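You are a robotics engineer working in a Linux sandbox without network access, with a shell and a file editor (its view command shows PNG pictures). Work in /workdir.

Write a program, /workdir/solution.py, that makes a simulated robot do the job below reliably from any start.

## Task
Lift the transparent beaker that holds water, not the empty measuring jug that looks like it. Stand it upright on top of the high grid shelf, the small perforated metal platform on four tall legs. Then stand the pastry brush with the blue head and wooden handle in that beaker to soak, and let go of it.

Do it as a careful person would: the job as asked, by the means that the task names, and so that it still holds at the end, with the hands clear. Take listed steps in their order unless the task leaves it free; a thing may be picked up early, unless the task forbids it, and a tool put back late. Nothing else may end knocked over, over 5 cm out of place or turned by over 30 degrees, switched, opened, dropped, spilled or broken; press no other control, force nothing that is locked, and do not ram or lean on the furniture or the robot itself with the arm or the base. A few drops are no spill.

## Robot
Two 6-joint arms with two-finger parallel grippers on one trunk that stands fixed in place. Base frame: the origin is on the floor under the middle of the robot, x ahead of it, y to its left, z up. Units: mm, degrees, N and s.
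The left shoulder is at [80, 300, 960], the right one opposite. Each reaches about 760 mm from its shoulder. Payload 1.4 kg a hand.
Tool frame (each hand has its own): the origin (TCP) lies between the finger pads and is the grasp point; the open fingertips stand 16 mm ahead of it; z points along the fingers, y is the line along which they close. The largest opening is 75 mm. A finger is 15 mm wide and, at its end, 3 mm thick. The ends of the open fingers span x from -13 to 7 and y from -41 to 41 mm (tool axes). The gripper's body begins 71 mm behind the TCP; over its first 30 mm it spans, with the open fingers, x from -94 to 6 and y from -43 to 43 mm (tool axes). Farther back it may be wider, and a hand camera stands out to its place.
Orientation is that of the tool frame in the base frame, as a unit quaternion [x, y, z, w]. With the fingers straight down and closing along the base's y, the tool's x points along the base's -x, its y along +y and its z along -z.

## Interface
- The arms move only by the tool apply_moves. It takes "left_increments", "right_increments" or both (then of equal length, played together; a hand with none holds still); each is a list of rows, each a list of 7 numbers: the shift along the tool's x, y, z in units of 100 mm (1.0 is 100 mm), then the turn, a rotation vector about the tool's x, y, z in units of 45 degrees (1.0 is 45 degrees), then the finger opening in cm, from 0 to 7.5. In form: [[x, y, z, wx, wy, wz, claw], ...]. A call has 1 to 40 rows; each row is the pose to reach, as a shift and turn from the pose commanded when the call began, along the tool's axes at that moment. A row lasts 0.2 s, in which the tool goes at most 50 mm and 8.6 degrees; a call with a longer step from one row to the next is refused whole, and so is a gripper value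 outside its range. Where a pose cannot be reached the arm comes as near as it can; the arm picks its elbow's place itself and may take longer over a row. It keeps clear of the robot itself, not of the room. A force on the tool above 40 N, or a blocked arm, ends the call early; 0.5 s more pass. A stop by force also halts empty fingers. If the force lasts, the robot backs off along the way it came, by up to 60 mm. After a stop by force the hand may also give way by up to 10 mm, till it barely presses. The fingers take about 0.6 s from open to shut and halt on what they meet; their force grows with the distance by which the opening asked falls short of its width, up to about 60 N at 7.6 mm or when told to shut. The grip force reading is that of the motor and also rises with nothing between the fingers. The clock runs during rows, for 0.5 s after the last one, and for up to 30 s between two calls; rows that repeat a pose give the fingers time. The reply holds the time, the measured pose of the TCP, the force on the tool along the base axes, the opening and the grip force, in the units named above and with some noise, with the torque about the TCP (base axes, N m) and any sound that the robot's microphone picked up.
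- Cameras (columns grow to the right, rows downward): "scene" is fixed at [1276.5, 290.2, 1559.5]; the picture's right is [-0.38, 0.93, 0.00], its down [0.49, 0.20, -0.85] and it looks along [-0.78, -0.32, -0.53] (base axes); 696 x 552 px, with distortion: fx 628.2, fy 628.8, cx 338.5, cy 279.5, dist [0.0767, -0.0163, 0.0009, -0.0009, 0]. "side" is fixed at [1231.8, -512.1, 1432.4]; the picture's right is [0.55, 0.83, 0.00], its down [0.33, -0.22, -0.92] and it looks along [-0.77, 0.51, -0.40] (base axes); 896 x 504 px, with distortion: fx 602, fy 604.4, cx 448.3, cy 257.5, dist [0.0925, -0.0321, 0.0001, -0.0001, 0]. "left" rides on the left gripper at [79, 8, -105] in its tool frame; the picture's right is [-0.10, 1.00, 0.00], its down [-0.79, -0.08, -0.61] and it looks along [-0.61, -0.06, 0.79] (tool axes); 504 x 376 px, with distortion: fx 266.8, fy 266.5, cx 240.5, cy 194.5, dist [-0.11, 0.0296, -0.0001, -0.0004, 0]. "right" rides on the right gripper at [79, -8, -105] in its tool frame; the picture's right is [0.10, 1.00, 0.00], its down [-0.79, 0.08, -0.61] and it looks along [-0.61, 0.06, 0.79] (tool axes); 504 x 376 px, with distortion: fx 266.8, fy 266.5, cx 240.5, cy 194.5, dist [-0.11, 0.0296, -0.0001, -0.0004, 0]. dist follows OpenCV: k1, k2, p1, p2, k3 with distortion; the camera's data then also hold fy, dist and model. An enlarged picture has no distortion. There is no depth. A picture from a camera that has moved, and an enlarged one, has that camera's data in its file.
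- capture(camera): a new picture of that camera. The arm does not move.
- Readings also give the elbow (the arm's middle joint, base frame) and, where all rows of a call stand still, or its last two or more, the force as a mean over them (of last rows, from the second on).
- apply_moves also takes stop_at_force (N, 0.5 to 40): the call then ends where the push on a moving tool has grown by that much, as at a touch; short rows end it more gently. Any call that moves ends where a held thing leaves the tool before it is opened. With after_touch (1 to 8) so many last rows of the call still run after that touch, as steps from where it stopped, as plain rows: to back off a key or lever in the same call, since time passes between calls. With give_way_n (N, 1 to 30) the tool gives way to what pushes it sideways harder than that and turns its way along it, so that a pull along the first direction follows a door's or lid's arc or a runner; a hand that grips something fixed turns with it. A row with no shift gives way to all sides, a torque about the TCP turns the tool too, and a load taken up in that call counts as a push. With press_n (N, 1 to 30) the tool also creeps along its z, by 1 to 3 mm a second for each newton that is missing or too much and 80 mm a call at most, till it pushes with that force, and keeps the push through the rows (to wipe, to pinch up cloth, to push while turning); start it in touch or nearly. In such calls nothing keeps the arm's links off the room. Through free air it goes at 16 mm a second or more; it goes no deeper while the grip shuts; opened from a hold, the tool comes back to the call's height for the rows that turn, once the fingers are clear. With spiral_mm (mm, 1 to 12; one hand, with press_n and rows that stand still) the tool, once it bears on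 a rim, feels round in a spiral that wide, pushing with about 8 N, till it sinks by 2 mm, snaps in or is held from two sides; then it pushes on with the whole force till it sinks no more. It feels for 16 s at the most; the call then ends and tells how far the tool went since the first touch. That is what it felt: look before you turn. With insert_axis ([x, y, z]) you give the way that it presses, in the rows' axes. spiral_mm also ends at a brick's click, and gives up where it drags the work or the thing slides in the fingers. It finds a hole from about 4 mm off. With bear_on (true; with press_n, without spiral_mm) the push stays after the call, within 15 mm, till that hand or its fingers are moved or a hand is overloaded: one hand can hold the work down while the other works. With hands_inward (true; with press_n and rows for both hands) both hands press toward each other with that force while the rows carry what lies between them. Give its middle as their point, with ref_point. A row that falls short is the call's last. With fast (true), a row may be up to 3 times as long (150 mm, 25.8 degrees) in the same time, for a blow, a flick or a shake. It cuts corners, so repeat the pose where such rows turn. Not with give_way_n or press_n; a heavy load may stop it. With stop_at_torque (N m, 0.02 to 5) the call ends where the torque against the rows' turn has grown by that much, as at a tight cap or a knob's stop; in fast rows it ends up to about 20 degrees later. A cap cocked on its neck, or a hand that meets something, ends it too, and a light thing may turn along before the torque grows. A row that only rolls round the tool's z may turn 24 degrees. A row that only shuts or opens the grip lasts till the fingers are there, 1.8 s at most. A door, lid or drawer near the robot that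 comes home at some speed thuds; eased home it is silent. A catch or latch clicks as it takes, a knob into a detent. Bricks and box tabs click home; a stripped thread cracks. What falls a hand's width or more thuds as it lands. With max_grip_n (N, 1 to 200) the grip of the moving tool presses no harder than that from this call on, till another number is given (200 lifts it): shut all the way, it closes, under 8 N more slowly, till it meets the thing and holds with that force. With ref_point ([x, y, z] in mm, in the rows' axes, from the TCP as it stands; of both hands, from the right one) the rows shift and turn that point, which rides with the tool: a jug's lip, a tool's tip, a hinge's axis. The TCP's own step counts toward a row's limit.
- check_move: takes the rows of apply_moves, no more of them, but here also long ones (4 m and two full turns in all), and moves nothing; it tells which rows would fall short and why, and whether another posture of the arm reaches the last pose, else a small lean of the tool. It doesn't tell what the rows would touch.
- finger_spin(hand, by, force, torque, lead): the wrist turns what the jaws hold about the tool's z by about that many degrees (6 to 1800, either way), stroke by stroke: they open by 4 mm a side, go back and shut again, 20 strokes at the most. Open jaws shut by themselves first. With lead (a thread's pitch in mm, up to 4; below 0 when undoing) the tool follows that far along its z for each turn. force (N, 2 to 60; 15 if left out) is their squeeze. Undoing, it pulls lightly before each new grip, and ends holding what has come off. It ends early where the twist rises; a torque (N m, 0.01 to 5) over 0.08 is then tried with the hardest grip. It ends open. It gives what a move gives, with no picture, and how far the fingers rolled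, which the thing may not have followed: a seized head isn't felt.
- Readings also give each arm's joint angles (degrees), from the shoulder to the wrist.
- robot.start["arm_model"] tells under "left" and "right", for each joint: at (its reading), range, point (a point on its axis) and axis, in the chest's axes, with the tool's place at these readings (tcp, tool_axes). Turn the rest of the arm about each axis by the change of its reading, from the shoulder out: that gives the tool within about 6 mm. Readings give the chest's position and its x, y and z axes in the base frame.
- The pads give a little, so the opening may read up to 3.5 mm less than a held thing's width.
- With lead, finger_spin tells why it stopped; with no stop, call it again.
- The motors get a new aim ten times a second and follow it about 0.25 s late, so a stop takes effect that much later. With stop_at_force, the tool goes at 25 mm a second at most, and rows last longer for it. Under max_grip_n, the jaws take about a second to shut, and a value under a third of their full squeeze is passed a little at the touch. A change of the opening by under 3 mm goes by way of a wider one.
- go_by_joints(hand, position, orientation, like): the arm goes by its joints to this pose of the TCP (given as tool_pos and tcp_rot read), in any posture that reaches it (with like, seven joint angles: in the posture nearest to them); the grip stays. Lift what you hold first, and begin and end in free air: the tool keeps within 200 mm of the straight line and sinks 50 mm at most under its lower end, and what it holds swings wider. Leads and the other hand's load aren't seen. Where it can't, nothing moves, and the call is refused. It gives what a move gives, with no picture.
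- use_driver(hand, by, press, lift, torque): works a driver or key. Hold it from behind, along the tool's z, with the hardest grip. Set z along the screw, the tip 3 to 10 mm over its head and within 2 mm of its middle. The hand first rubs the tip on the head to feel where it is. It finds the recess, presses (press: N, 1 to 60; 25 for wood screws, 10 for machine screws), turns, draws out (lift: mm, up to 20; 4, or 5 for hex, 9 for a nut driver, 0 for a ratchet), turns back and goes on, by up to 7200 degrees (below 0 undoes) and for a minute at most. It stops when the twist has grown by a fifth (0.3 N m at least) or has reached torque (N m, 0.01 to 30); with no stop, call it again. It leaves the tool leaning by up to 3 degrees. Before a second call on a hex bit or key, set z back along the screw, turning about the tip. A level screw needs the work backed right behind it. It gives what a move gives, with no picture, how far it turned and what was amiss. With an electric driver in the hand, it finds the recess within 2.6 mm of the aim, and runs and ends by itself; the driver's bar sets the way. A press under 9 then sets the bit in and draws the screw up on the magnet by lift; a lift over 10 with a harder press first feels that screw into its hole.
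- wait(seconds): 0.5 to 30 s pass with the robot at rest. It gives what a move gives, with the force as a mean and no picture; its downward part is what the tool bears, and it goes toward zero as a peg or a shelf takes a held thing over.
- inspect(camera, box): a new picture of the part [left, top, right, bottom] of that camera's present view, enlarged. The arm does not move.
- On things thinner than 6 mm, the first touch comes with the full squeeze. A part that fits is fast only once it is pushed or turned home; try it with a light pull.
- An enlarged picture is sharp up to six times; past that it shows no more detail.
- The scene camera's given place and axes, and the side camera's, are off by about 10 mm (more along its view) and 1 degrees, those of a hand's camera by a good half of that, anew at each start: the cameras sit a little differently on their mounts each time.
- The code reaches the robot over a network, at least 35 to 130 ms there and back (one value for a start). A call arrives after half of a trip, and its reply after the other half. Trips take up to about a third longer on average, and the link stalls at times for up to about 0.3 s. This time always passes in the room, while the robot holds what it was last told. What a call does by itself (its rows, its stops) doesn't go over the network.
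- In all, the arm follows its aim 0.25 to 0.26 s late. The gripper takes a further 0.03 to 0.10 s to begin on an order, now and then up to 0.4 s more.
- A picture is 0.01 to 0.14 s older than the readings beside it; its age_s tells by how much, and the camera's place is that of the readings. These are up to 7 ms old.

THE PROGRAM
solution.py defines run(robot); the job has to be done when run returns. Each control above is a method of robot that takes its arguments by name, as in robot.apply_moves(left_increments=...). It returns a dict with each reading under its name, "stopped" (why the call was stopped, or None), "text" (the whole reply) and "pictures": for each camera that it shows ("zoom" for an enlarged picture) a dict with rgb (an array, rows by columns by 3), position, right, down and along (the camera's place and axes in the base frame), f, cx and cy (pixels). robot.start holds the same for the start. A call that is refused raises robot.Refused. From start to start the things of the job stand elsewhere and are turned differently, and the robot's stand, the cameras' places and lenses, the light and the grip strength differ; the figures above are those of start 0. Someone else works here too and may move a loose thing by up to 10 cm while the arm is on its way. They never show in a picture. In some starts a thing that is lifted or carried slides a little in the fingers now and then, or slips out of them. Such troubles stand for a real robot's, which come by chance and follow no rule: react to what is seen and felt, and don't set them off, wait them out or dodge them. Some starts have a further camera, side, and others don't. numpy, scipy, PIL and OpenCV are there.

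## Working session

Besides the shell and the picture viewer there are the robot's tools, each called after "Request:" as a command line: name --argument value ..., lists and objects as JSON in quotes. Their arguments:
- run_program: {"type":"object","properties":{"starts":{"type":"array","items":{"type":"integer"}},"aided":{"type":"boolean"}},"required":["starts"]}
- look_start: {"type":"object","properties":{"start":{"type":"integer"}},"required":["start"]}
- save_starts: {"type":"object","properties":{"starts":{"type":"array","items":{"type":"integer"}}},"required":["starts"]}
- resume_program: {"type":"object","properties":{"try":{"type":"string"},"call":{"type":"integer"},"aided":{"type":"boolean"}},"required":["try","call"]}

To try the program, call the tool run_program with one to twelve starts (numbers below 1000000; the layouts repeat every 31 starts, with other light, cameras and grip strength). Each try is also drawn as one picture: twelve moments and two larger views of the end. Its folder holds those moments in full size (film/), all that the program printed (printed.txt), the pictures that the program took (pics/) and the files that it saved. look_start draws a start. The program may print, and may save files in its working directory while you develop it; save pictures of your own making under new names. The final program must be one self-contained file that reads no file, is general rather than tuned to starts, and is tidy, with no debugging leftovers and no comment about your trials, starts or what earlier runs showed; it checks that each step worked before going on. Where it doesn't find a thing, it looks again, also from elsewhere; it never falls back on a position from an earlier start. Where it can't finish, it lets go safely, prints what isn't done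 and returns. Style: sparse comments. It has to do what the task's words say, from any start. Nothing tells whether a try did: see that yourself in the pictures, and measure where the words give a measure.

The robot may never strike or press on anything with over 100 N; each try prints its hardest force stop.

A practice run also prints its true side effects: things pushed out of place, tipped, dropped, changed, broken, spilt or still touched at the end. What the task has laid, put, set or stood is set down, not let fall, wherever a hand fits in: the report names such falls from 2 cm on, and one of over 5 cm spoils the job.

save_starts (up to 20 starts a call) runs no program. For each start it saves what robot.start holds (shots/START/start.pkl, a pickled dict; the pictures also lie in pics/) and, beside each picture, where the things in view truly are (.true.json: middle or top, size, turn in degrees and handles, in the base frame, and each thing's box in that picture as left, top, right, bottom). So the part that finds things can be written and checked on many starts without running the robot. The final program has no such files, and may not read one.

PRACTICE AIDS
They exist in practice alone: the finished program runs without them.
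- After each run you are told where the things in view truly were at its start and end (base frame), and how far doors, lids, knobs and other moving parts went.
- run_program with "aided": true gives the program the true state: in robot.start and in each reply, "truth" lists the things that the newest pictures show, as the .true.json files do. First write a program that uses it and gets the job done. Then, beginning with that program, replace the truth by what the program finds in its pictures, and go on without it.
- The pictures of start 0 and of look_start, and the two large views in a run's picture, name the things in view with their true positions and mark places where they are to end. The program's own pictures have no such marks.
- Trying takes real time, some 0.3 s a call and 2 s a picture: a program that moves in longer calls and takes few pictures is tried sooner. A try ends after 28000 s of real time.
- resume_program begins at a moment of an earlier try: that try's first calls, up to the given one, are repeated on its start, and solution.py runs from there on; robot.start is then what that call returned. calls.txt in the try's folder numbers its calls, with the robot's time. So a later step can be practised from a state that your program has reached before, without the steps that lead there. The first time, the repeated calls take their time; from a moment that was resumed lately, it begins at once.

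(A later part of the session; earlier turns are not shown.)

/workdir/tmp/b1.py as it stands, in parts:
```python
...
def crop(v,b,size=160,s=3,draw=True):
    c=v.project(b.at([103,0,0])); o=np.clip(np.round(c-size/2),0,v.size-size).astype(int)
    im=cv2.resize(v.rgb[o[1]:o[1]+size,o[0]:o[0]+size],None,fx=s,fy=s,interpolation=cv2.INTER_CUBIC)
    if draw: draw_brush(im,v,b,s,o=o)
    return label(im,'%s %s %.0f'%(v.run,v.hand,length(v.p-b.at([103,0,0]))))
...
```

Request:
run_program --starts '[200,203,206,209,212,215,218,221,224,227]'

```text
start 200: the program ran to its end; ended at 753 s after 350 calls; force stops 0; side effects: none; picture: runs/055_start200/film.png
truly, at the start (base frame, mm): transparent beaker middle [737.0, -55.0, 928.0], turned 0.0 degrees; high grid shelf top [631.0, -252.0, 1041.0], turned 0.0 degrees; pastry brush middle [588.0, -45.0, 866.0], turned 87.0 degrees; beaker top [750.0, -55.0, 877.0], turned 0.0 degrees; measuring cup middle [757.0, 296.0, 877.0], turned 0.0 degrees; wax paper box lid middle [772.0, 520.0, 919.0], turned to 18.6 degrees (shut 0.0, open 130.0); wax paper box middle [769.0, 532.0, 886.0], turned 18.0 degrees; wax paper roll middle [768.0, 534.0, 883.0], turned 18.0 degrees
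truly, at the end (base frame, mm): transparent beaker middle [615.0, -251.0, 1096.0], turned 4.0 degrees; high grid shelf top [631.0, -252.0, 1041.0], turned 0.0 degrees; pastry brush middle [591.0, -261.0, 1143.0], turned 12.0 degrees; beaker top [628.0, -250.0, 1045.0], turned 4.0 degrees; measuring cup middle [757.0, 296.0, 877.0], turned 0.0 degrees
truly, parts that move: wax paper box lid turns from 0 (shut) to 130 (open) degrees: 18.6 at the start, 18.6 to 18.6 on the way, 18.6 at the end
Done: the brush soaks in the beaker on the shelf.

start 203: the program ran to its end; ended at 807 s after 390 calls; force stops 0; side effects: none; picture: runs/055_start203/film.png
truly, at the start (base frame, mm): transparent beaker middle [687.0, -5.0, 928.0], turned 0.0 degrees; high grid shelf top [581.0, -202.0, 1041.0], turned 0.0 degrees; pastry brush middle [523.0, 141.0, 866.0], turned 94.0 degrees; beaker top [700.0, -5.0, 877.0], turned 0.0 degrees; measuring cup middle [707.0, 346.0, 877.0], turned 0.0 degrees; measuring cup middle [771.0, 158.0, 875.0], turned 63.0 degrees; measuring cup middle [778.0, 163.0, 882.0], turned 63.0 degrees; wax paper box lid middle [722.0, 570.0, 919.0], turned to 18.6 degrees (shut 0.0, open 130.0); wax paper box middle [719.0, 582.0, 886.0], turned 18.0 degrees; wax paper roll middle [718.0, 584.0, 883.0], turned 18.0 degrees
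truly, at the end (base frame, mm): transparent beaker middle [561.0, -207.0, 1096.0], turned 12.0 degrees; high grid shelf top [581.0, -202.0, 1041.0], turned 0.0 degrees; pastry brush middle [536.0, -199.0, 1135.0], turned 1.0 degrees; beaker top [574.0, -204.0, 1045.0], turned 12.0 degrees; measuring cup middle [707.0, 346.0, 877.0], turned 0.0 degrees
truly, parts that move: wax paper box lid turns from 0 (shut) to 130 (open) degrees: 18.6 at the start, 18.6 to 18.6 on the way, 18.6 at the end
the left arm was stopped: stopped in row 12 (left hand): the held thing left the tool; the commanded pose is now the measured one
Done: the brush soaks in the beaker on the shelf.

start 206: the program ran to its end; ended at 1289 s after 618 calls; force stops 0; side effects: none; picture: runs/055_start206/film.png
truly, at the start (base frame, mm): transparent beaker middle [701.0, -62.0, 928.0], turned -169.0 degrees; high grid shelf top [581.0, -252.0, 1041.0], turned 0.0 degrees; pastry brush middle [585.0, 101.0, 866.0], turned 33.0 degrees; beaker top [688.0, -65.0, 877.0], turned -169.0 degrees; measuring cup middle [707.0, 296.0, 877.0], turned 0.0 degrees; wax paper box lid middle [722.0, 520.0, 919.0], turned to 18.6 degrees (shut 0.0, open 130.0); wax paper box middle [719.0, 532.0, 886.0], turned 18.0 degrees; wax paper roll middle [718.0, 534.0, 883.0], turned 18.0 degrees; measuring cup middle [771.0, 108.0, 875.0], turned 63.0 degrees; measuring cup middle [778.0, 113.0, 882.0], turned 63.0 degrees
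truly, at the end (base frame, mm): transparent beaker middle [591.0, -243.0, 1096.0], turned -142.0 degrees; high grid shelf top [581.0, -252.0, 1041.0], turned 0.0 degrees; pastry brush middle [542.0, -253.0, 1136.0], turned 13.0 degrees; beaker top [581.0, -251.0, 1045.0], turned -142.0 degrees; measuring cup middle [707.0, 296.0, 877.0], turned 0.0 degrees
truly, parts that move: wax paper box lid turns from 0 (shut) to 130 (open) degrees: 18.6 at the start, 18.6 to 18.6 on the way, 18.6 at the end; upright clamp screw turns from 0 (shut) to 3700 (open) degrees: 7.3 at the start, 7.3 to 7.3 on the way, 7.3 at the end
the left hand is held back
Done: the brush soaks in the beaker on the shelf.

start 209: the program ran to its end; ended at 1125 s after 546 calls; force stops 0; side effects: none; picture: runs/055_start209/film.png
truly, at the start (base frame, mm): transparent beaker middle [755.0, -81.0, 928.0], turned -104.0 degrees; high grid shelf top [631.0, -252.0, 1041.0], turned 0.0 degrees; pastry brush middle [628.0, 95.0, 866.0], turned -174.0 degrees; beaker top [752.0, -94.0, 877.0], turned -104.0 degrees; measuring cup middle [757.0, 296.0, 877.0], turned 0.0 degrees; wax paper box lid middle [772.0, 520.0, 919.0], turned to 18.6 degrees (shut 0.0, open 130.0); wax paper box middle [769.0, 532.0, 886.0], turned 18.0 degrees; wax paper roll middle [768.0, 534.0, 883.0], turned 18.0 degrees
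truly, at the end (base frame, mm): transparent beaker middle [615.0, -254.0, 1096.0], turned 7.0 degrees; high grid shelf top [631.0, -252.0, 1041.0], turned 0.0 degrees; pastry brush middle [591.0, -261.0, 1143.0], turned 15.0 degrees; beaker top [628.0, -252.0, 1045.0], turned 7.0 degrees; measuring cup middle [757.0, 296.0, 877.0], turned 0.0 degrees
truly, parts that move: wax paper box lid turns from 0 (shut) to 130 (open) degrees: 18.6 at the start, 18.6 to 18.6 on the way, 18.6 at the end
Done: the brush soaks in the beaker on the shelf.

start 212: the program ran to its end; ended at 1247 s after 581 calls; force stops 0; side effects: none; picture: runs/055_start212/film.png
truly, at the start (base frame, mm): transparent beaker middle [724.0, -27.0, 928.0], turned -147.0 degrees; high grid shelf top [581.0, -202.0, 1041.0], turned 0.0 degrees; pastry brush middle [535.0, 12.0, 866.0], turned -72.0 degrees; beaker top [713.0, -34.0, 877.0], turned -147.0 degrees; measuring cup middle [707.0, 346.0, 877.0], turned 0.0 degrees; measuring cup middle [771.0, 158.0, 875.0], turned 63.0 degrees; measuring cup middle [778.0, 163.0, 882.0], turned 63.0 degrees; wax paper box lid middle [722.0, 570.0, 919.0], turned to 18.6 degrees (shut 0.0, open 130.0); wax paper box middle [719.0, 582.0, 886.0], turned 18.0 degrees; wax paper roll middle [718.0, 584.0, 883.0], turned 18.0 degrees
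truly, at the end (base frame, mm): transparent beaker middle [561.0, -201.0, 1096.0], turned 9.0 degrees; high grid shelf top [581.0, -202.0, 1041.0], turned 0.0 degrees; pastry brush middle [537.0, -211.0, 1136.0], turned 13.0 degrees; beaker top [574.0, -199.0, 1045.0], turned 9.0 degrees; measuring cup middle [707.0, 346.0, 877.0], turned 0.0 degrees
truly, parts that move: wax paper box lid turns from 0 (shut) to 130 (open) degrees: 18.6 at the start, 18.6 to 18.6 on the way, 18.6 at the end; upright clamp screw turns from 0 (shut) to 3700 (open) degrees: 7.3 at the start, 7.3 to 7.3 on the way, 7.3 at the end; upright clamp handle slides from 0 (shut) to -43 (open) mm: 0 at the start, 0 to 0 on the way, 0 at the end; upright clamp pad slides from -58 (shut) to 42 (open) mm: 0.1 at the start, 0.1 to 0.1 on the way, 0.1 at the end
the brush is no longer where it was seen
Done: the brush soaks in the beaker on the shelf.

start 215: the program ran to its end; ended at 1382 s after 683 calls; force stops 0; side effects: none; picture: runs/055_start215/film.png
truly, at the start (base frame, mm): transparent beaker middle [692.0, -32.0, 928.0], turned 159.0 degrees; high grid shelf top [581.0, -202.0, 1041.0], turned 0.0 degrees; pastry brush middle [582.0, 187.0, 866.0], turned 76.0 degrees; beaker top [680.0, -27.0, 877.0], turned 159.0 degrees; measuring cup middle [707.0, 346.0, 877.0], turned 0.0 degrees; measuring cup middle [771.0, 158.0, 875.0], turned 63.0 degrees; measuring cup middle [778.0, 163.0, 882.0], turned 63.0 degrees; wax paper box lid middle [722.0, 570.0, 919.0], turned to 18.6 degrees (shut 0.0, open 130.0); wax paper box middle [719.0, 582.0, 886.0], turned 18.0 degrees; wax paper roll middle [718.0, 584.0, 883.0], turned 18.0 degrees
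truly, at the end (base frame, mm): transparent beaker middle [573.0, -203.0, 1096.0], turned 20.0 degrees; high grid shelf top [581.0, -202.0, 1041.0], turned 0.0 degrees; pastry brush middle [546.0, -191.0, 1138.0], turned 2.0 degrees; beaker top [585.0, -199.0, 1045.0], turned 20.0 degrees; measuring cup middle [707.0, 346.0, 877.0], turned 0.0 degrees
truly, parts that move: wax paper box lid turns from 0 (shut) to 130 (open) degrees: 18.6 at the start, 18.6 to 18.6 on the way, 18.6 at the end
the left arm was stopped: stopped in row 7 (left hand): the held thing left the tool; the commanded pose is now the measured one
the brush is no longer where it was seen
the brush has slid too far for this posture
Done: the brush soaks in the beaker on the shelf.

start 218: the program ran to its end; ended at 1285 s after 639 calls; force stops 0; side effects: none; picture: runs/055_start218/film.png
truly, at the start (base frame, mm): transparent beaker middle [694.0, -86.0, 928.0], turned 173.0 degrees; high grid shelf top [581.0, -252.0, 1041.0], turned 0.0 degrees; pastry brush middle [518.0, 99.0, 866.0], turned -79.0 degrees; beaker top [681.0, -84.0, 877.0], turned 173.0 degrees; measuring cup middle [707.0, 296.0, 877.0], turned 0.0 degrees; wax paper box lid middle [722.0, 520.0, 919.0], turned to 18.6 degrees (shut 0.0, open 130.0); wax paper box middle [719.0, 532.0, 886.0], turned 18.0 degrees; wax paper roll middle [718.0, 534.0, 883.0], turned 18.0 degrees; measuring cup middle [771.0, 108.0, 875.0], turned 63.0 degrees; measuring cup middle [778.0, 113.0, 882.0], turned 63.0 degrees
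truly, at the end (base frame, mm): transparent beaker middle [572.0, -251.0, 1096.0], turned 4.0 degrees; high grid shelf top [581.0, -252.0, 1041.0], turned 0.0 degrees; pastry brush middle [551.0, -270.0, 1136.0], turned 41.0 degrees; beaker top [585.0, -251.0, 1045.0], turned 4.0 degrees; measuring cup middle [707.0, 296.0, 877.0], turned 0.0 degrees
truly, parts that move: wax paper box lid turns from 0 (shut) to 130 (open) degrees: 18.6 at the start, 18.6 to 18.6 on the way, 18.6 at the end
the brush is no longer where it was seen
Done: the brush soaks in the beaker on the shelf.

start 221: the program ran to its end; ended at 726 s after 352 calls; force stops 0; side effects: none; picture: runs/055_start221/film.png
truly, at the start (base frame, mm): transparent beaker middle [737.0, -5.0, 928.0], turned 0.0 degrees; high grid shelf top [631.0, -202.0, 1041.0], turned 0.0 degrees; pastry brush middle [576.0, 167.0, 866.0], turned 103.0 degrees; beaker top [750.0, -5.0, 877.0], turned 0.0 degrees; measuring cup middle [757.0, 346.0, 877.0], turned 0.0 degrees; measuring cup middle [821.0, 158.0, 875.0], turned 63.0 degrees; measuring cup middle [828.0, 163.0, 882.0], turned 63.0 degrees
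truly, at the end (base frame, mm): transparent beaker middle [615.0, -203.0, 1096.0], turned 11.0 degrees; high grid shelf top [631.0, -202.0, 1041.0], turned 0.0 degrees; pastry brush middle [591.0, -211.0, 1143.0], turned 16.0 degrees; beaker top [628.0, -200.0, 1045.0], turned 11.0 degrees; measuring cup middle [757.0, 346.0, 877.0], turned 0.0 degrees
Done: the brush soaks in the beaker on the shelf.

start 224: the program ran to its end; ended at 1058 s after 522 calls; force stops 0; side effects: none; picture: runs/055_start224/film.png
truly, at the start (base frame, mm): transparent beaker middle [690.0, 20.0, 928.0], turned -36.0 degrees; high grid shelf top [581.0, -152.0, 1041.0], turned 0.0 degrees; pastry brush middle [554.0, 94.0, 866.0], turned -96.0 degrees; beaker top [701.0, 12.0, 877.0], turned -36.0 degrees; measuring cup middle [707.0, 396.0, 877.0], turned 0.0 degrees; measuring cup middle [771.0, 208.0, 875.0], turned 63.0 degrees; measuring cup middle [778.0, 213.0, 882.0], turned 63.0 degrees
truly, at the end (base frame, mm): transparent beaker middle [572.0, -149.0, 1096.0], turned -44.0 degrees; high grid shelf top [581.0, -152.0, 1041.0], turned 0.0 degrees; pastry brush middle [555.0, -129.0, 1135.0], turned -57.0 degrees; beaker top [581.0, -158.0, 1045.0], turned -44.0 degrees; measuring cup middle [707.0, 396.0, 877.0], turned 0.0 degrees
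the beaker is not held well
the beaker is not held well
the left arm was stopped: stopped in row 16 (left hand): the held thing left the tool; the commanded pose is now the measured one
Done: the brush soaks in the beaker on the shelf.

start 227: the program ran to its end; ended at 863 s after 440 calls; force stops 0; side effects: none; picture: runs/055_start227/film.png
truly, at the start (base frame, mm): transparent beaker middle [692.0, -77.0, 928.0], turned -20.0 degrees; high grid shelf top [581.0, -252.0, 1041.0], turned 0.0 degrees; pastry brush middle [523.0, -32.0, 866.0], turned 103.0 degrees; beaker top [704.0, -81.0, 877.0], turned -20.0 degrees; measuring cup middle [707.0, 296.0, 877.0], turned 0.0 degrees; wax paper box lid middle [722.0, 520.0, 919.0], turned to 18.6 degrees (shut 0.0, open 130.0); wax paper box middle [719.0, 532.0, 886.0], turned 18.0 degrees; wax paper roll middle [718.0, 534.0, 883.0], turned 18.0 degrees; measuring cup middle [771.0, 108.0, 875.0], turned 63.0 degrees; measuring cup middle [778.0, 113.0, 882.0], turned 63.0 degrees
truly, at the end (base frame, mm): transparent beaker middle [572.0, -252.0, 1096.0], turned 4.0 degrees; high grid shelf top [581.0, -252.0, 1041.0], turned 0.0 degrees; pastry brush middle [561.0, -285.0, 1140.0], turned 41.0 degrees; beaker top [585.0, -251.0, 1045.0], turned 4.0 degrees; measuring cup middle [707.0, 296.0, 877.0], turned 0.0 degrees
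truly, parts that move: wax paper box lid turns from 0 (shut) to 130 (open) degrees: 18.6 at the start, 18.6 to 18.6 on the way, 18.6 at the end
the beaker is not held well
Done: the brush soaks in the beaker on the shelf.
```

```bash
cd /workdir && cat > tmp/ends.py <<'EOF'
import sys,glob
from PIL import Image, ImageDraw
fs=sorted(glob.glob(f'runs/{sys.argv[1]}_*/film.png')); W,H=504,400
m=Image.new('RGB',(4*W,H*((len(fs)+3)//4)))
for i,f in enumerate(fs):
    im=Image.open(f).crop((68,600,572,1000)); ImageDraw.Draw(im).text((5,5),f.split('/')[1],fill=(255,0,0)); m.paste(im,(i%4*W,i//4*H))
m.save('tmp/m.png')
EOF
python tmp/ends.py 055; ls runs/055_start206/film
```

```text
00_0s.png
01_44s.png
02_95s.png
03_140s.png
04_205s.png
05_295s.png
06_464s.png
07_640s.png
08_791s.png
09_927s.png
10_1150s.png
11_1289s.png
```

View /workdir/tmp/m.png

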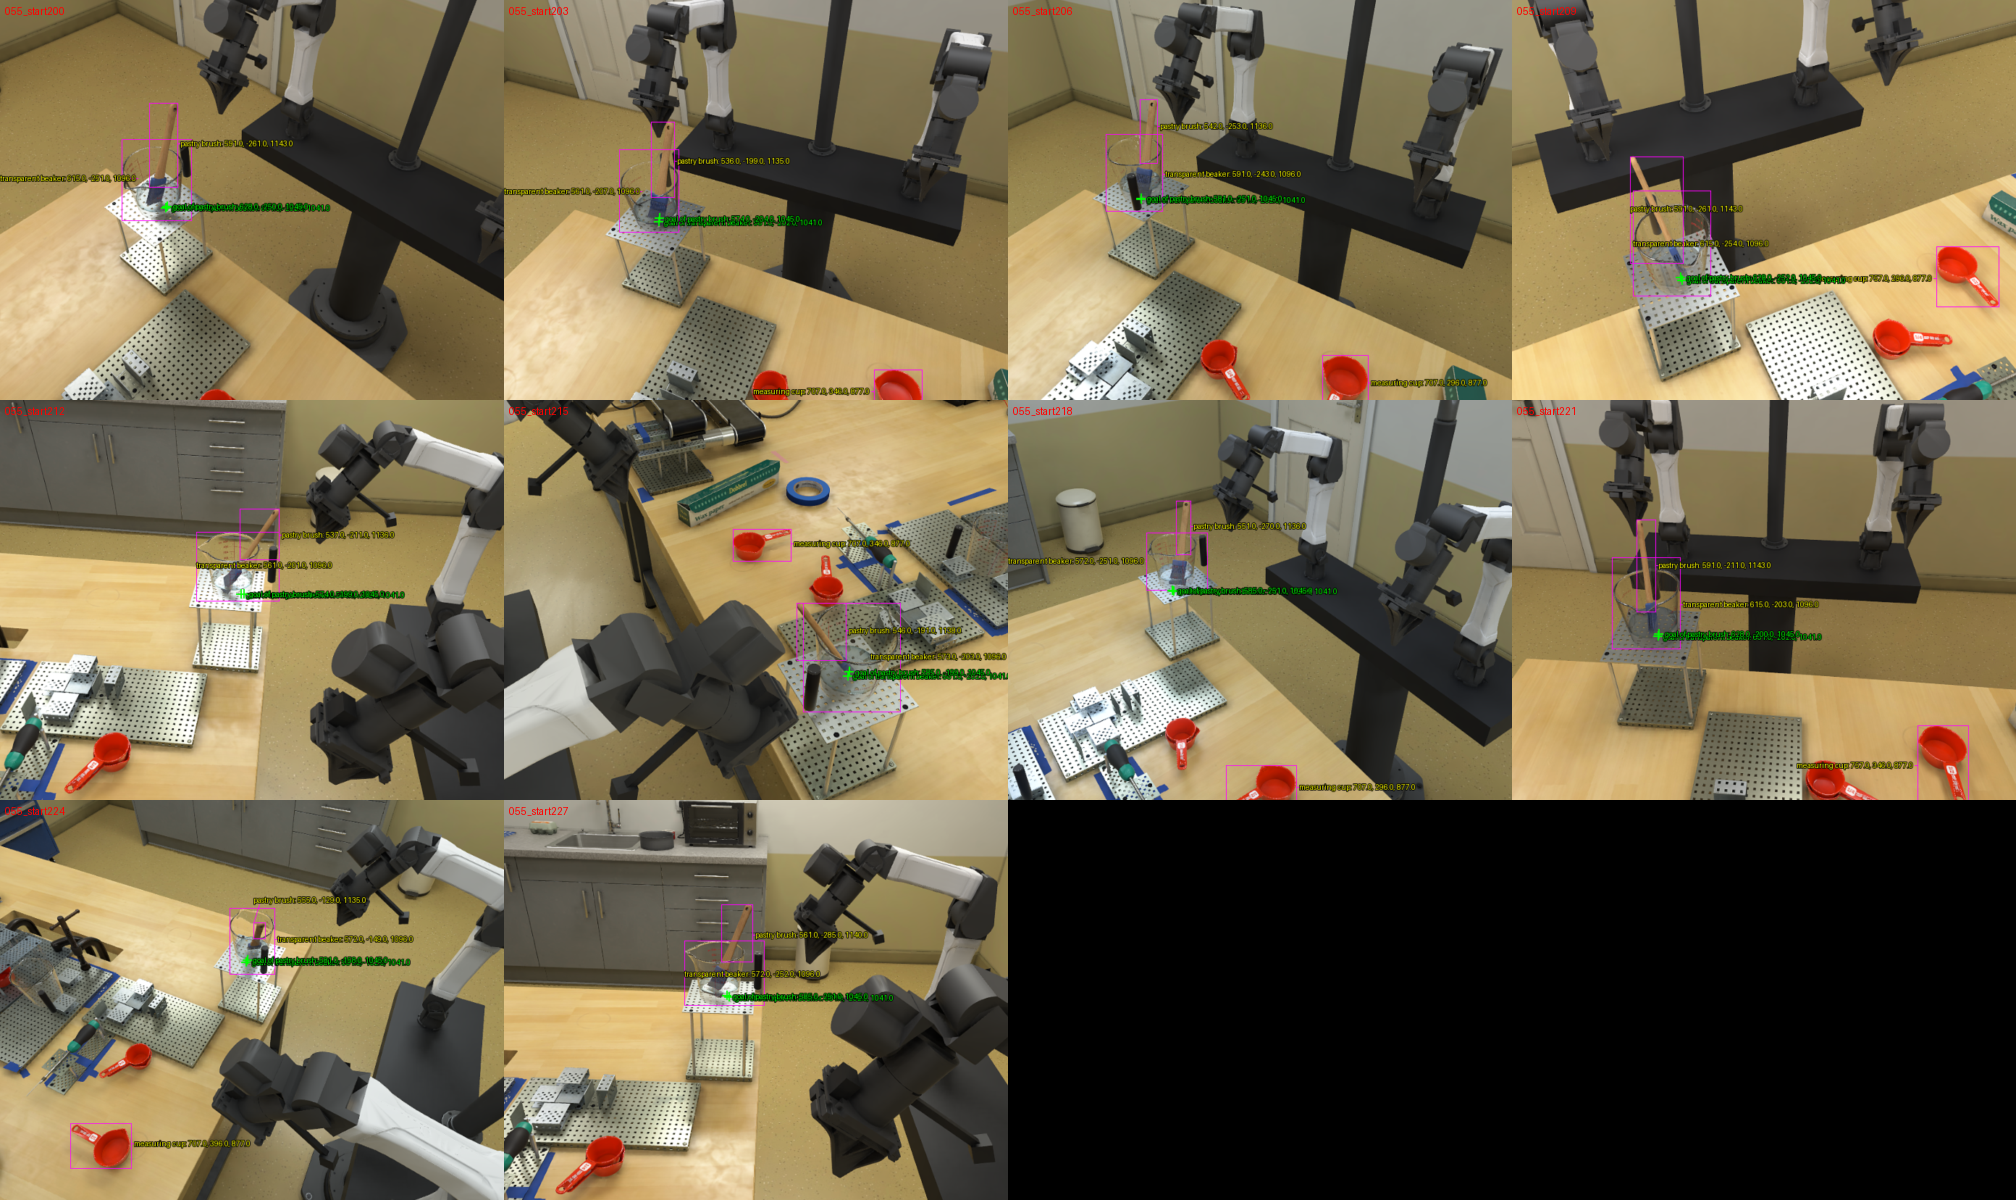

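View /workdir/runs/055_start206/film.png

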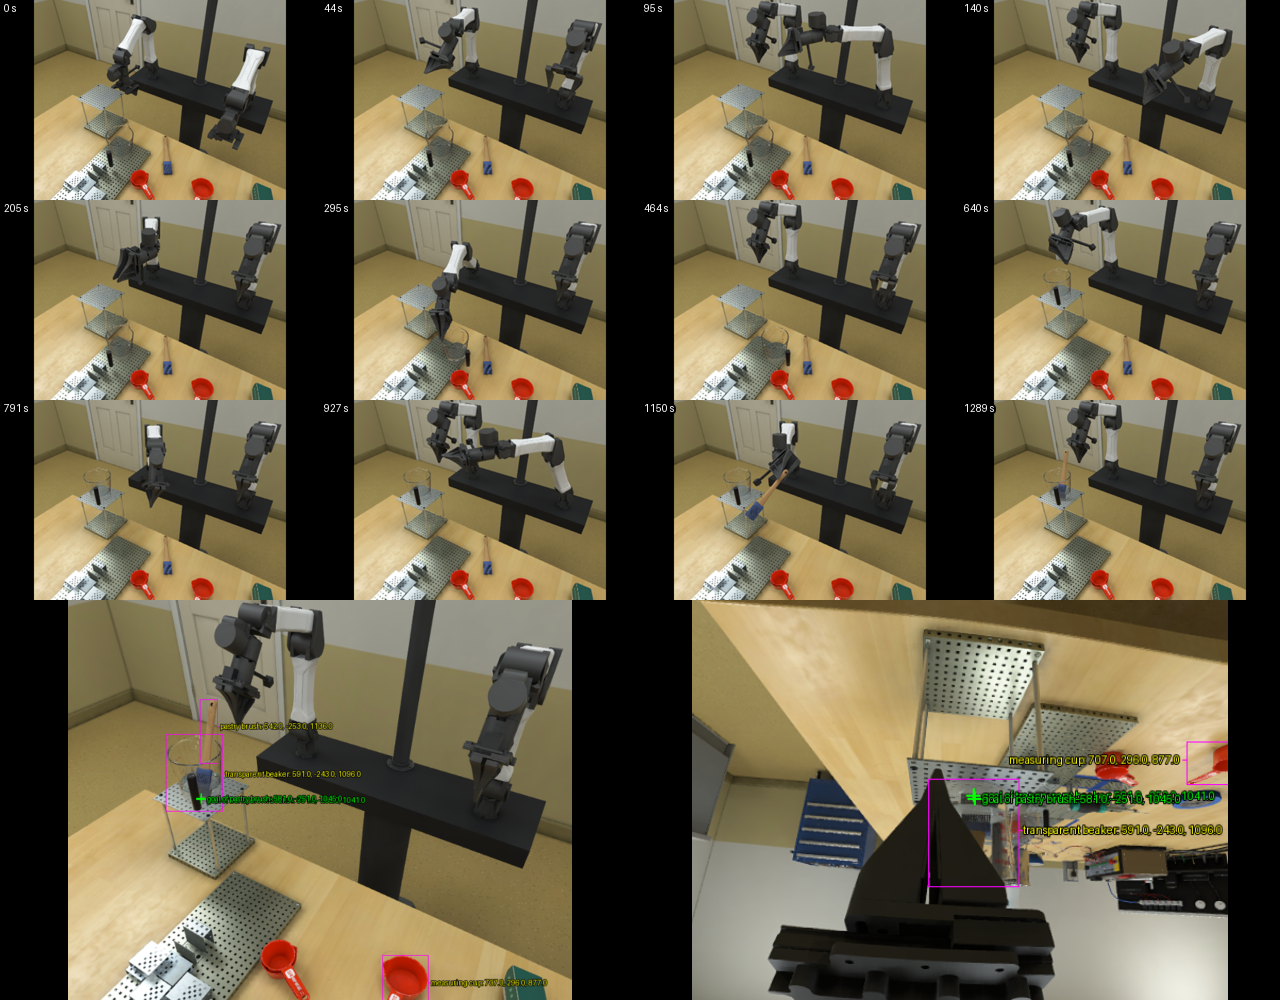

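Request:
run_program --starts '[312,318,319,328,335,340,313,316,326,331,337,338]'

```text
start 312: the program ran to its end; ended at 1092 s after 494 calls; force stops 0; side effects: none; picture: runs/056_start312/film.png
truly, at the start (base frame, mm): transparent beaker middle [775.0, -71.0, 928.0], turned 91.0 degrees; high grid shelf top [631.0, -252.0, 1041.0], turned 0.0 degrees; pastry brush middle [620.0, 103.0, 866.0], turned -104.0 degrees; beaker top [775.0, -58.0, 877.0], turned 91.0 degrees; measuring cup middle [757.0, 296.0, 877.0], turned 0.0 degrees; wax paper box lid middle [772.0, 520.0, 919.0], turned to 18.6 degrees (shut 0.0, open 130.0); wax paper box middle [769.0, 532.0, 886.0], turned 18.0 degrees; wax paper roll middle [768.0, 534.0, 883.0], turned 18.0 degrees
truly, at the end (base frame, mm): transparent beaker middle [612.0, -264.0, 1096.0], turned 14.0 degrees; high grid shelf top [631.0, -252.0, 1041.0], turned 0.0 degrees; pastry brush middle [586.0, -265.0, 1137.0], turned 14.0 degrees; beaker top [624.0, -261.0, 1045.0], turned 14.0 degrees; measuring cup middle [757.0, 296.0, 877.0], turned 0.0 degrees
truly, parts that move: wax paper box lid turns from 0 (shut) to 130 (open) degrees: 18.6 at the start, 18.6 to 18.6 on the way, 18.6 at the end
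Done: the brush soaks in the beaker on the shelf.

start 318: the program ran to its end; ended at 1207 s after 620 calls; force stops 0; side effects: none; picture: runs/056_start318/film.png
truly, at the start (base frame, mm): transparent beaker middle [733.0, -25.0, 928.0], turned 173.0 degrees; high grid shelf top [631.0, -202.0, 1041.0], turned 0.0 degrees; pastry brush middle [592.0, 96.0, 866.0], turned -86.0 degrees; beaker top [720.0, -23.0, 877.0], turned 173.0 degrees; measuring cup middle [757.0, 346.0, 877.0], turned 0.0 degrees; measuring cup middle [821.0, 158.0, 875.0], turned 63.0 degrees
truly, at the end (base frame, mm): transparent beaker middle [720.0, -58.0, 928.0], turned 123.0 degrees; high grid shelf top [631.0, -202.0, 1041.0], turned 0.0 degrees; pastry brush middle [592.0, 96.0, 866.0], turned -86.0 degrees; beaker top [712.0, -47.0, 877.0], turned 123.0 degrees; measuring cup middle [757.0, 346.0, 877.0], turned 0.0 degrees
truly, parts that move: wax paper box lid turns from 0 (shut) to 130 (open) degrees: 18.6 at the start, 18.6 to 18.6 on the way, 18.6 at the end
Not done: standing the beaker on the shelf and standing the brush in the beaker, because the beaker is out of reach.

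start 319: the program ran to its end; ended at 1094 s after 527 calls; force stops 0; side effects: none; picture: runs/056_start319/film.png
truly, at the start (base frame, mm): transparent beaker middle [744.0, 20.0, 928.0], turned -143.0 degrees; high grid shelf top [581.0, -152.0, 1041.0], turned 0.0 degrees; pastry brush middle [601.0, 216.0, 866.0], turned 139.0 degrees; beaker top [733.0, 12.0, 877.0], turned -143.0 degrees; measuring cup middle [707.0, 396.0, 877.0], turned 0.0 degrees; measuring cup middle [771.0, 208.0, 875.0], turned 63.0 degrees; measuring cup middle [778.0, 213.0, 882.0], turned 63.0 degrees
truly, at the end (base frame, mm): transparent beaker middle [572.0, -148.0, 1096.0], turned -39.0 degrees; high grid shelf top [581.0, -152.0, 1041.0], turned 0.0 degrees; pastry brush middle [554.0, -184.0, 1144.0], turned 49.0 degrees; beaker top [583.0, -157.0, 1045.0], turned -39.0 degrees; measuring cup middle [707.0, 396.0, 877.0], turned 0.0 degrees
truly, parts that move: upright clamp screw turns from 0 (shut) to 3700 (open) degrees: 7.3 at the start, 7.3 to 7.3 on the way, 7.3 at the end; upright clamp handle slides from 0 (shut) to -43 (open) mm: 0 at the start, 0 to 0 on the way, 0 at the end; upright clamp pad slides from -58 (shut) to 42 (open) mm: 0.1 at the start, 0.1 to 0.1 on the way, 0.1 at the end; wax paper box lid turns from 0 (shut) to 130 (open) degrees: 18.6 at the start, 18.6 to 18.6 on the way, 18.6 at the end
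the left arm was stopped: stopped in row 10 (left hand): the held thing left the tool; the commanded pose is now the measured one
Done: the brush soaks in the beaker on the shelf.

start 328: the program ran to its end; ended at 1670 s after 801 calls; force stops 0; side effects: none; picture: runs/056_start328/film.png
truly, at the start (base frame, mm): transparent beaker middle [768.0, -27.0, 928.0], turned 106.0 degrees; high grid shelf top [631.0, -202.0, 1041.0], turned 0.0 degrees; pastry brush middle [598.0, 31.0, 866.0], turned 96.0 degrees; beaker top [764.0, -14.0, 877.0], turned 106.0 degrees; measuring cup middle [757.0, 346.0, 877.0], turned 0.0 degrees; measuring cup middle [821.0, 158.0, 875.0], turned 63.0 degrees; measuring cup middle [828.0, 163.0, 882.0], turned 63.0 degrees
truly, at the end (base frame, mm): transparent beaker middle [622.0, -199.0, 1096.0], turned 10.0 degrees; high grid shelf top [631.0, -202.0, 1041.0], turned 0.0 degrees; pastry brush middle [750.0, 171.0, 865.0], turned 169.0 degrees; beaker top [635.0, -197.0, 1045.0], turned 10.0 degrees; measuring cup middle [757.0, 346.0, 877.0], turned 0.0 degrees
truly, parts that move: wax paper box lid turns from 0 (shut) to 130 (open) degrees: 18.6 at the start, 18.6 to 18.6 on the way, 18.6 at the end; upright clamp screw turns from 0 (shut) to 3700 (open) degrees: 7.3 at the start, 7.3 to 7.3 on the way, 7.3 at the end; upright clamp handle slides from 0 (shut) to -43 (open) mm: 0 at the start, 0 to 0 on the way, 0 at the end; upright clamp pad slides from -58 (shut) to 42 (open) mm: 0.1 at the start, 0.1 to 0.1 on the way, 0.1 at the end
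the brush is no longer where it was seen
the right arm was stopped: stopped in row 1 (left hand): the held thing left the tool; the commanded pose is now the measured one
the fingers did not get the brush
Not done: standing the brush in the beaker, because the brush is out of reach.

start 335: the program ran to its end; ended at 1152 s after 557 calls; force stops 0; side effects: none; picture: runs/056_start335/film.png
truly, at the start (base frame, mm): transparent beaker middle [700.0, -14.0, 928.0], turned -179.0 degrees; high grid shelf top [581.0, -202.0, 1041.0], turned 0.0 degrees; pastry brush middle [519.0, 39.0, 866.0], turned -85.0 degrees; beaker top [687.0, -14.0, 877.0], turned -179.0 degrees; measuring cup middle [707.0, 346.0, 877.0], turned 0.0 degrees; measuring cup middle [771.0, 158.0, 875.0], turned 63.0 degrees; measuring cup middle [778.0, 163.0, 882.0], turned 63.0 degrees; wax paper box lid middle [722.0, 570.0, 919.0], turned to 18.6 degrees (shut 0.0, open 130.0); wax paper box middle [719.0, 582.0, 886.0], turned 18.0 degrees; wax paper roll middle [718.0, 584.0, 883.0], turned 18.0 degrees
truly, at the end (base frame, mm): transparent beaker middle [568.0, -206.0, 1096.0], turned 13.0 degrees; high grid shelf top [581.0, -202.0, 1041.0], turned 0.0 degrees; pastry brush middle [552.0, -177.0, 1136.0], turned -42.0 degrees; beaker top [581.0, -203.0, 1045.0], turned 13.0 degrees; measuring cup middle [707.0, 346.0, 877.0], turned 0.0 degrees
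truly, parts that move: wax paper box lid turns from 0 (shut) to 130 (open) degrees: 18.6 at the start, 18.6 to 18.6 on the way, 18.6 at the end; upright clamp screw turns from 0 (shut) to 3700 (open) degrees: 7.3 at the start, 7.3 to 7.3 on the way, 7.3 at the end
the brush is no longer where it was seen
Done: the brush soaks in the beaker on the shelf.

start 340: the program ran to its end; ended at 1373 s after 665 calls; force stops 0; side effects: none; picture: runs/056_start340/film.png
truly, at the start (base frame, mm): transparent beaker middle [720.0, 10.0, 928.0], turned 177.0 degrees; high grid shelf top [581.0, -202.0, 1041.0], turned 0.0 degrees; pastry brush middle [520.0, 46.0, 866.0], turned 98.0 degrees; beaker top [707.0, 11.0, 877.0], turned 177.0 degrees; measuring cup middle [707.0, 346.0, 877.0], turned 0.0 degrees; measuring cup middle [771.0, 158.0, 875.0], turned 63.0 degrees; measuring cup middle [778.0, 163.0, 882.0], turned 63.0 degrees; wax paper box lid middle [722.0, 570.0, 919.0], turned to 18.6 degrees (shut 0.0, open 130.0); wax paper box middle [719.0, 582.0, 886.0], turned 18.0 degrees; wax paper roll middle [718.0, 584.0, 883.0], turned 18.0 degrees
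truly, at the end (base frame, mm): transparent beaker middle [598.0, -2.0, 924.0], turned 13.0 degrees; high grid shelf top [581.0, -202.0, 1041.0], turned 0.0 degrees; pastry brush middle [520.0, 46.0, 866.0], turned 98.0 degrees; beaker top [624.0, 1.0, 878.0], turned 13.0 degrees; measuring cup middle [707.0, 346.0, 877.0], turned 0.0 degrees
truly, parts that move: wax paper box lid turns from 0 (shut) to 130 (open) degrees: 18.6 at the start, 18.6 to 18.6 on the way, 18.6 at the end
the left arm was stopped: stopped in row 12 (left hand): the held thing left the tool; the commanded pose is now the measured one
Not done: standing the beaker on the shelf and standing the brush in the beaker, because the beaker of water was not found.

start 313: the program ran to its end; ended at 793 s after 362 calls; force stops 0; side effects: none; picture: runs/056_start313/film.png
truly, at the start (base frame, mm): transparent beaker middle [675.0, 23.0, 928.0], turned -100.0 degrees; high grid shelf top [581.0, -152.0, 1041.0], turned 0.0 degrees; pastry brush middle [553.0, 108.0, 866.0], turned -81.0 degrees; beaker top [673.0, 10.0, 877.0], turned -100.0 degrees; measuring cup middle [707.0, 396.0, 877.0], turned 0.0 degrees; measuring cup middle [771.0, 208.0, 875.0], turned 63.0 degrees; measuring cup middle [778.0, 213.0, 882.0], turned 63.0 degrees
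truly, at the end (base frame, mm): transparent beaker middle [574.0, -148.0, 1096.0], turned -41.0 degrees; high grid shelf top [581.0, -152.0, 1041.0], turned 0.0 degrees; pastry brush middle [555.0, -132.0, 1135.0], turned -42.0 degrees; beaker top [584.0, -157.0, 1045.0], turned -41.0 degrees; measuring cup middle [707.0, 396.0, 877.0], turned 0.0 degrees
Done: the brush soaks in the beaker on the shelf.

start 316: the program ran to its end; ended at 1046 s after 457 calls; force stops 0; side effects: beaker tipped; spilled 127 ml or g; something was spilt; picture: runs/056_start316/film.png
truly, at the start (base frame, mm): transparent beaker middle [752.0, -14.0, 928.0], turned -26.0 degrees; high grid shelf top [631.0, -202.0, 1041.0], turned 0.0 degrees; pastry brush middle [590.0, 22.0, 866.0], turned -76.0 degrees; beaker top [764.0, -20.0, 877.0], turned -26.0 degrees; measuring cup middle [757.0, 346.0, 877.0], turned 0.0 degrees; measuring cup middle [821.0, 158.0, 875.0], turned 63.0 degrees; measuring cup middle [828.0, 163.0, 882.0], turned 63.0 degrees
truly, at the end (base frame, mm): transparent beaker middle [673.0, -5.0, 936.0], turned 40.0 degrees; high grid shelf top [631.0, -202.0, 1041.0], turned 0.0 degrees; pastry brush middle [590.0, 22.0, 866.0], turned -76.0 degrees; beaker top [630.0, -16.0, 907.0], turned 40.0 degrees; measuring cup middle [757.0, 346.0, 877.0], turned 0.0 degrees
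truly, parts that move: wax paper box lid turns from 0 (shut) to 130 (open) degrees: 18.6 at the start, 18.6 to 18.6 on the way, 18.6 at the end
the right arm was stopped: stopped in row 38 (right hand): the arm was blocked; the commanded pose is now the measured one
the right arm was stopped: stopped in row 33 (right hand): the arm was blocked; the commanded pose is now the measured one
Not done: standing the beaker on the shelf and standing the brush in the beaker, because the beaker of water was not found.

start 326: the program ran to its end; ended at 928 s after 436 calls; force stops 0; side effects: none; picture: runs/056_start326/film.png
truly, at the start (base frame, mm): transparent beaker middle [706.0, -79.0, 928.0], turned -87.0 degrees; high grid shelf top [581.0, -252.0, 1041.0], turned 0.0 degrees; pastry brush middle [520.0, 28.0, 866.0], turned -90.0 degrees; beaker top [707.0, -92.0, 877.0], turned -87.0 degrees; measuring cup middle [707.0, 296.0, 877.0], turned 0.0 degrees; wax paper box lid middle [722.0, 520.0, 919.0], turned to 18.6 degrees (shut 0.0, open 130.0); wax paper box middle [719.0, 532.0, 886.0], turned 18.0 degrees; wax paper roll middle [718.0, 534.0, 883.0], turned 18.0 degrees; measuring cup middle [771.0, 108.0, 875.0], turned 63.0 degrees; measuring cup middle [778.0, 113.0, 882.0], turned 63.0 degrees
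truly, at the end (base frame, mm): transparent beaker middle [568.0, -252.0, 1096.0], turned 6.0 degrees; high grid shelf top [581.0, -252.0, 1041.0], turned 0.0 degrees; pastry brush middle [548.0, -272.0, 1137.0], turned 44.0 degrees; beaker top [581.0, -250.0, 1045.0], turned 6.0 degrees; measuring cup middle [707.0, 296.0, 877.0], turned 0.0 degrees
truly, parts that move: wax paper box lid turns from 0 (shut) to 130 (open) degrees: 18.6 at the start, 18.6 to 18.6 on the way, 18.6 at the end; upright clamp screw turns from 0 (shut) to 3700 (open) degrees: 7.3 at the start, 7.3 to 7.3 on the way, 7.3 at the end
Done: the brush soaks in the beaker on the shelf.

start 331: the program ran to its end; ended at 877 s after 450 calls; force stops 0; side effects: none; picture: runs/056_start331/film.png
truly, at the start (base frame, mm): transparent beaker middle [668.0, -89.0, 928.0], turned -86.0 degrees; high grid shelf top [581.0, -252.0, 1041.0], turned 0.0 degrees; pastry brush middle [516.0, 57.0, 866.0], turned 88.0 degrees; beaker top [669.0, -102.0, 877.0], turned -86.0 degrees; measuring cup middle [707.0, 296.0, 877.0], turned 0.0 degrees; wax paper box lid middle [722.0, 520.0, 919.0], turned to 18.6 degrees (shut 0.0, open 130.0); wax paper box middle [719.0, 532.0, 886.0], turned 18.0 degrees; wax paper roll middle [718.0, 534.0, 883.0], turned 18.0 degrees; measuring cup middle [771.0, 108.0, 875.0], turned 63.0 degrees; measuring cup middle [778.0, 113.0, 882.0], turned 63.0 degrees
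truly, at the end (base frame, mm): transparent beaker middle [572.0, -251.0, 1096.0], turned 4.0 degrees; high grid shelf top [581.0, -252.0, 1041.0], turned 0.0 degrees; pastry brush middle [557.0, -281.0, 1140.0], turned 32.0 degrees; beaker top [585.0, -250.0, 1045.0], turned 4.0 degrees; measuring cup middle [707.0, 296.0, 877.0], turned 0.0 degrees
truly, parts that move: wax paper box lid turns from 0 (shut) to 130 (open) degrees: 18.6 at the start, 18.6 to 18.6 on the way, 18.6 at the end
Done: the brush soaks in the beaker on the shelf.

start 337: the program ran to its end; ended at 717 s after 348 calls; force stops 0; side effects: none; picture: runs/056_start337/film.png
truly, at the start (base frame, mm): transparent beaker middle [706.0, -74.0, 928.0], turned 25.0 degrees; high grid shelf top [581.0, -252.0, 1041.0], turned 0.0 degrees; pastry brush middle [526.0, -14.0, 866.0], turned 73.0 degrees; beaker top [718.0, -68.0, 877.0], turned 25.0 degrees; measuring cup middle [707.0, 296.0, 877.0], turned 0.0 degrees; wax paper box lid middle [722.0, 520.0, 919.0], turned to 18.6 degrees (shut 0.0, open 130.0); wax paper box middle [719.0, 532.0, 886.0], turned 18.0 degrees; wax paper roll middle [718.0, 534.0, 883.0], turned 18.0 degrees; measuring cup middle [771.0, 108.0, 875.0], turned 63.0 degrees; measuring cup middle [778.0, 113.0, 882.0], turned 63.0 degrees
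truly, at the end (base frame, mm): transparent beaker middle [571.0, -255.0, 1096.0], turned 15.0 degrees; high grid shelf top [581.0, -252.0, 1041.0], turned 0.0 degrees; pastry brush middle [556.0, -282.0, 1139.0], turned 38.0 degrees; beaker top [584.0, -252.0, 1045.0], turned 15.0 degrees; measuring cup middle [707.0, 296.0, 877.0], turned 0.0 degrees
truly, parts that move: wax paper box lid turns from 0 (shut) to 130 (open) degrees: 18.6 at the start, 18.6 to 18.6 on the way, 18.6 at the end
Done: the brush soaks in the beaker on the shelf.

start 338: the program ran to its end; ended at 701 s after 330 calls; force stops 0; side effects: none; picture: runs/056_start338/film.png
truly, at the start (base frame, mm): transparent beaker middle [781.0, 43.0, 928.0], turned 15.0 degrees; high grid shelf top [631.0, -152.0, 1041.0], turned 0.0 degrees; pastry brush middle [567.0, 183.0, 866.0], turned -103.0 degrees; beaker top [794.0, 46.0, 877.0], turned 15.0 degrees; measuring cup middle [757.0, 396.0, 877.0], turned 0.0 degrees; measuring cup middle [821.0, 208.0, 875.0], turned 63.0 degrees; measuring cup middle [828.0, 213.0, 882.0], turned 63.0 degrees
truly, at the end (base frame, mm): transparent beaker middle [617.0, -158.0, 1096.0], turned 14.0 degrees; high grid shelf top [631.0, -152.0, 1041.0], turned 0.0 degrees; pastry brush middle [593.0, -166.0, 1143.0], turned 15.0 degrees; beaker top [630.0, -154.0, 1045.0], turned 14.0 degrees; measuring cup middle [757.0, 396.0, 877.0], turned 0.0 degrees
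truly, parts that move: wax paper box lid turns from 0 (shut) to 130 (open) degrees: 18.6 at the start, 18.6 to 18.6 on the way, 18.6 at the end
Done: the brush soaks in the beaker on the shelf.
```

```bash
cd /workdir && python - <<'EOF'
from PIL import Image
for name,ns in (('m',(316,340)),('m2',(318,328))):
    m=Image.new('RGB',(1280,1200))
    for i,n in enumerate(ns): m.paste(Image.open(f'runs/056_start{n}/film.png').crop((0,0,1280,600)),(0,600*i))
    m.save(f'tmp/{name}.png')
EOF
ls runs/056_start316 runs/056_start316/pics | tr '\n' ' ' | sed 's/[0-9a-z_]*\.json//g'; cat runs/056_start316/pics/$(ls runs/056_start316/pics | grep json | sed -n 8p) | head -c 700
```

```text
runs/056_start316: calls.txt film film.png pics printed.txt solution.py  runs/056_start316/pics:  000_left.png  000_right.png  000_scene.png  000_side.png  012_right.png  023_right.png  036_right.png  054_left.png  064_left.png  082_left.png  097_right.png  111_left.png  119_left.png  128_left.png  142_left.png  170_right.png  188_left.png  200_right.png  209_right.png  228_right.png  267_right.png  320_right.png  331_left.png  342_right.png  357_left.png  369_right.png  380_left.png  392_right.png  401_left.png  407_right.png  416_left.png  428_right.png  441_left.png  449_left.png  455_left.png  466_right.png  476_left.png  487_right.png  497_left.png  503_right.png  509_left.png {"position": [515.9, 83.9, 1231.3], "right": [0.0354, -0.0147, 0.9992], "down": [-0.9704, -0.2395, 0.0308], "along": [0.239, -0.9708, -0.0228], "f": 266.8, "cx": 240.5, "cy": 194.5, "fy": 266.5, "dist": [-0.11, 0.0296, -0.0001, -0.0004, 0], "model": "radial", "age_s": 0.045}
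```

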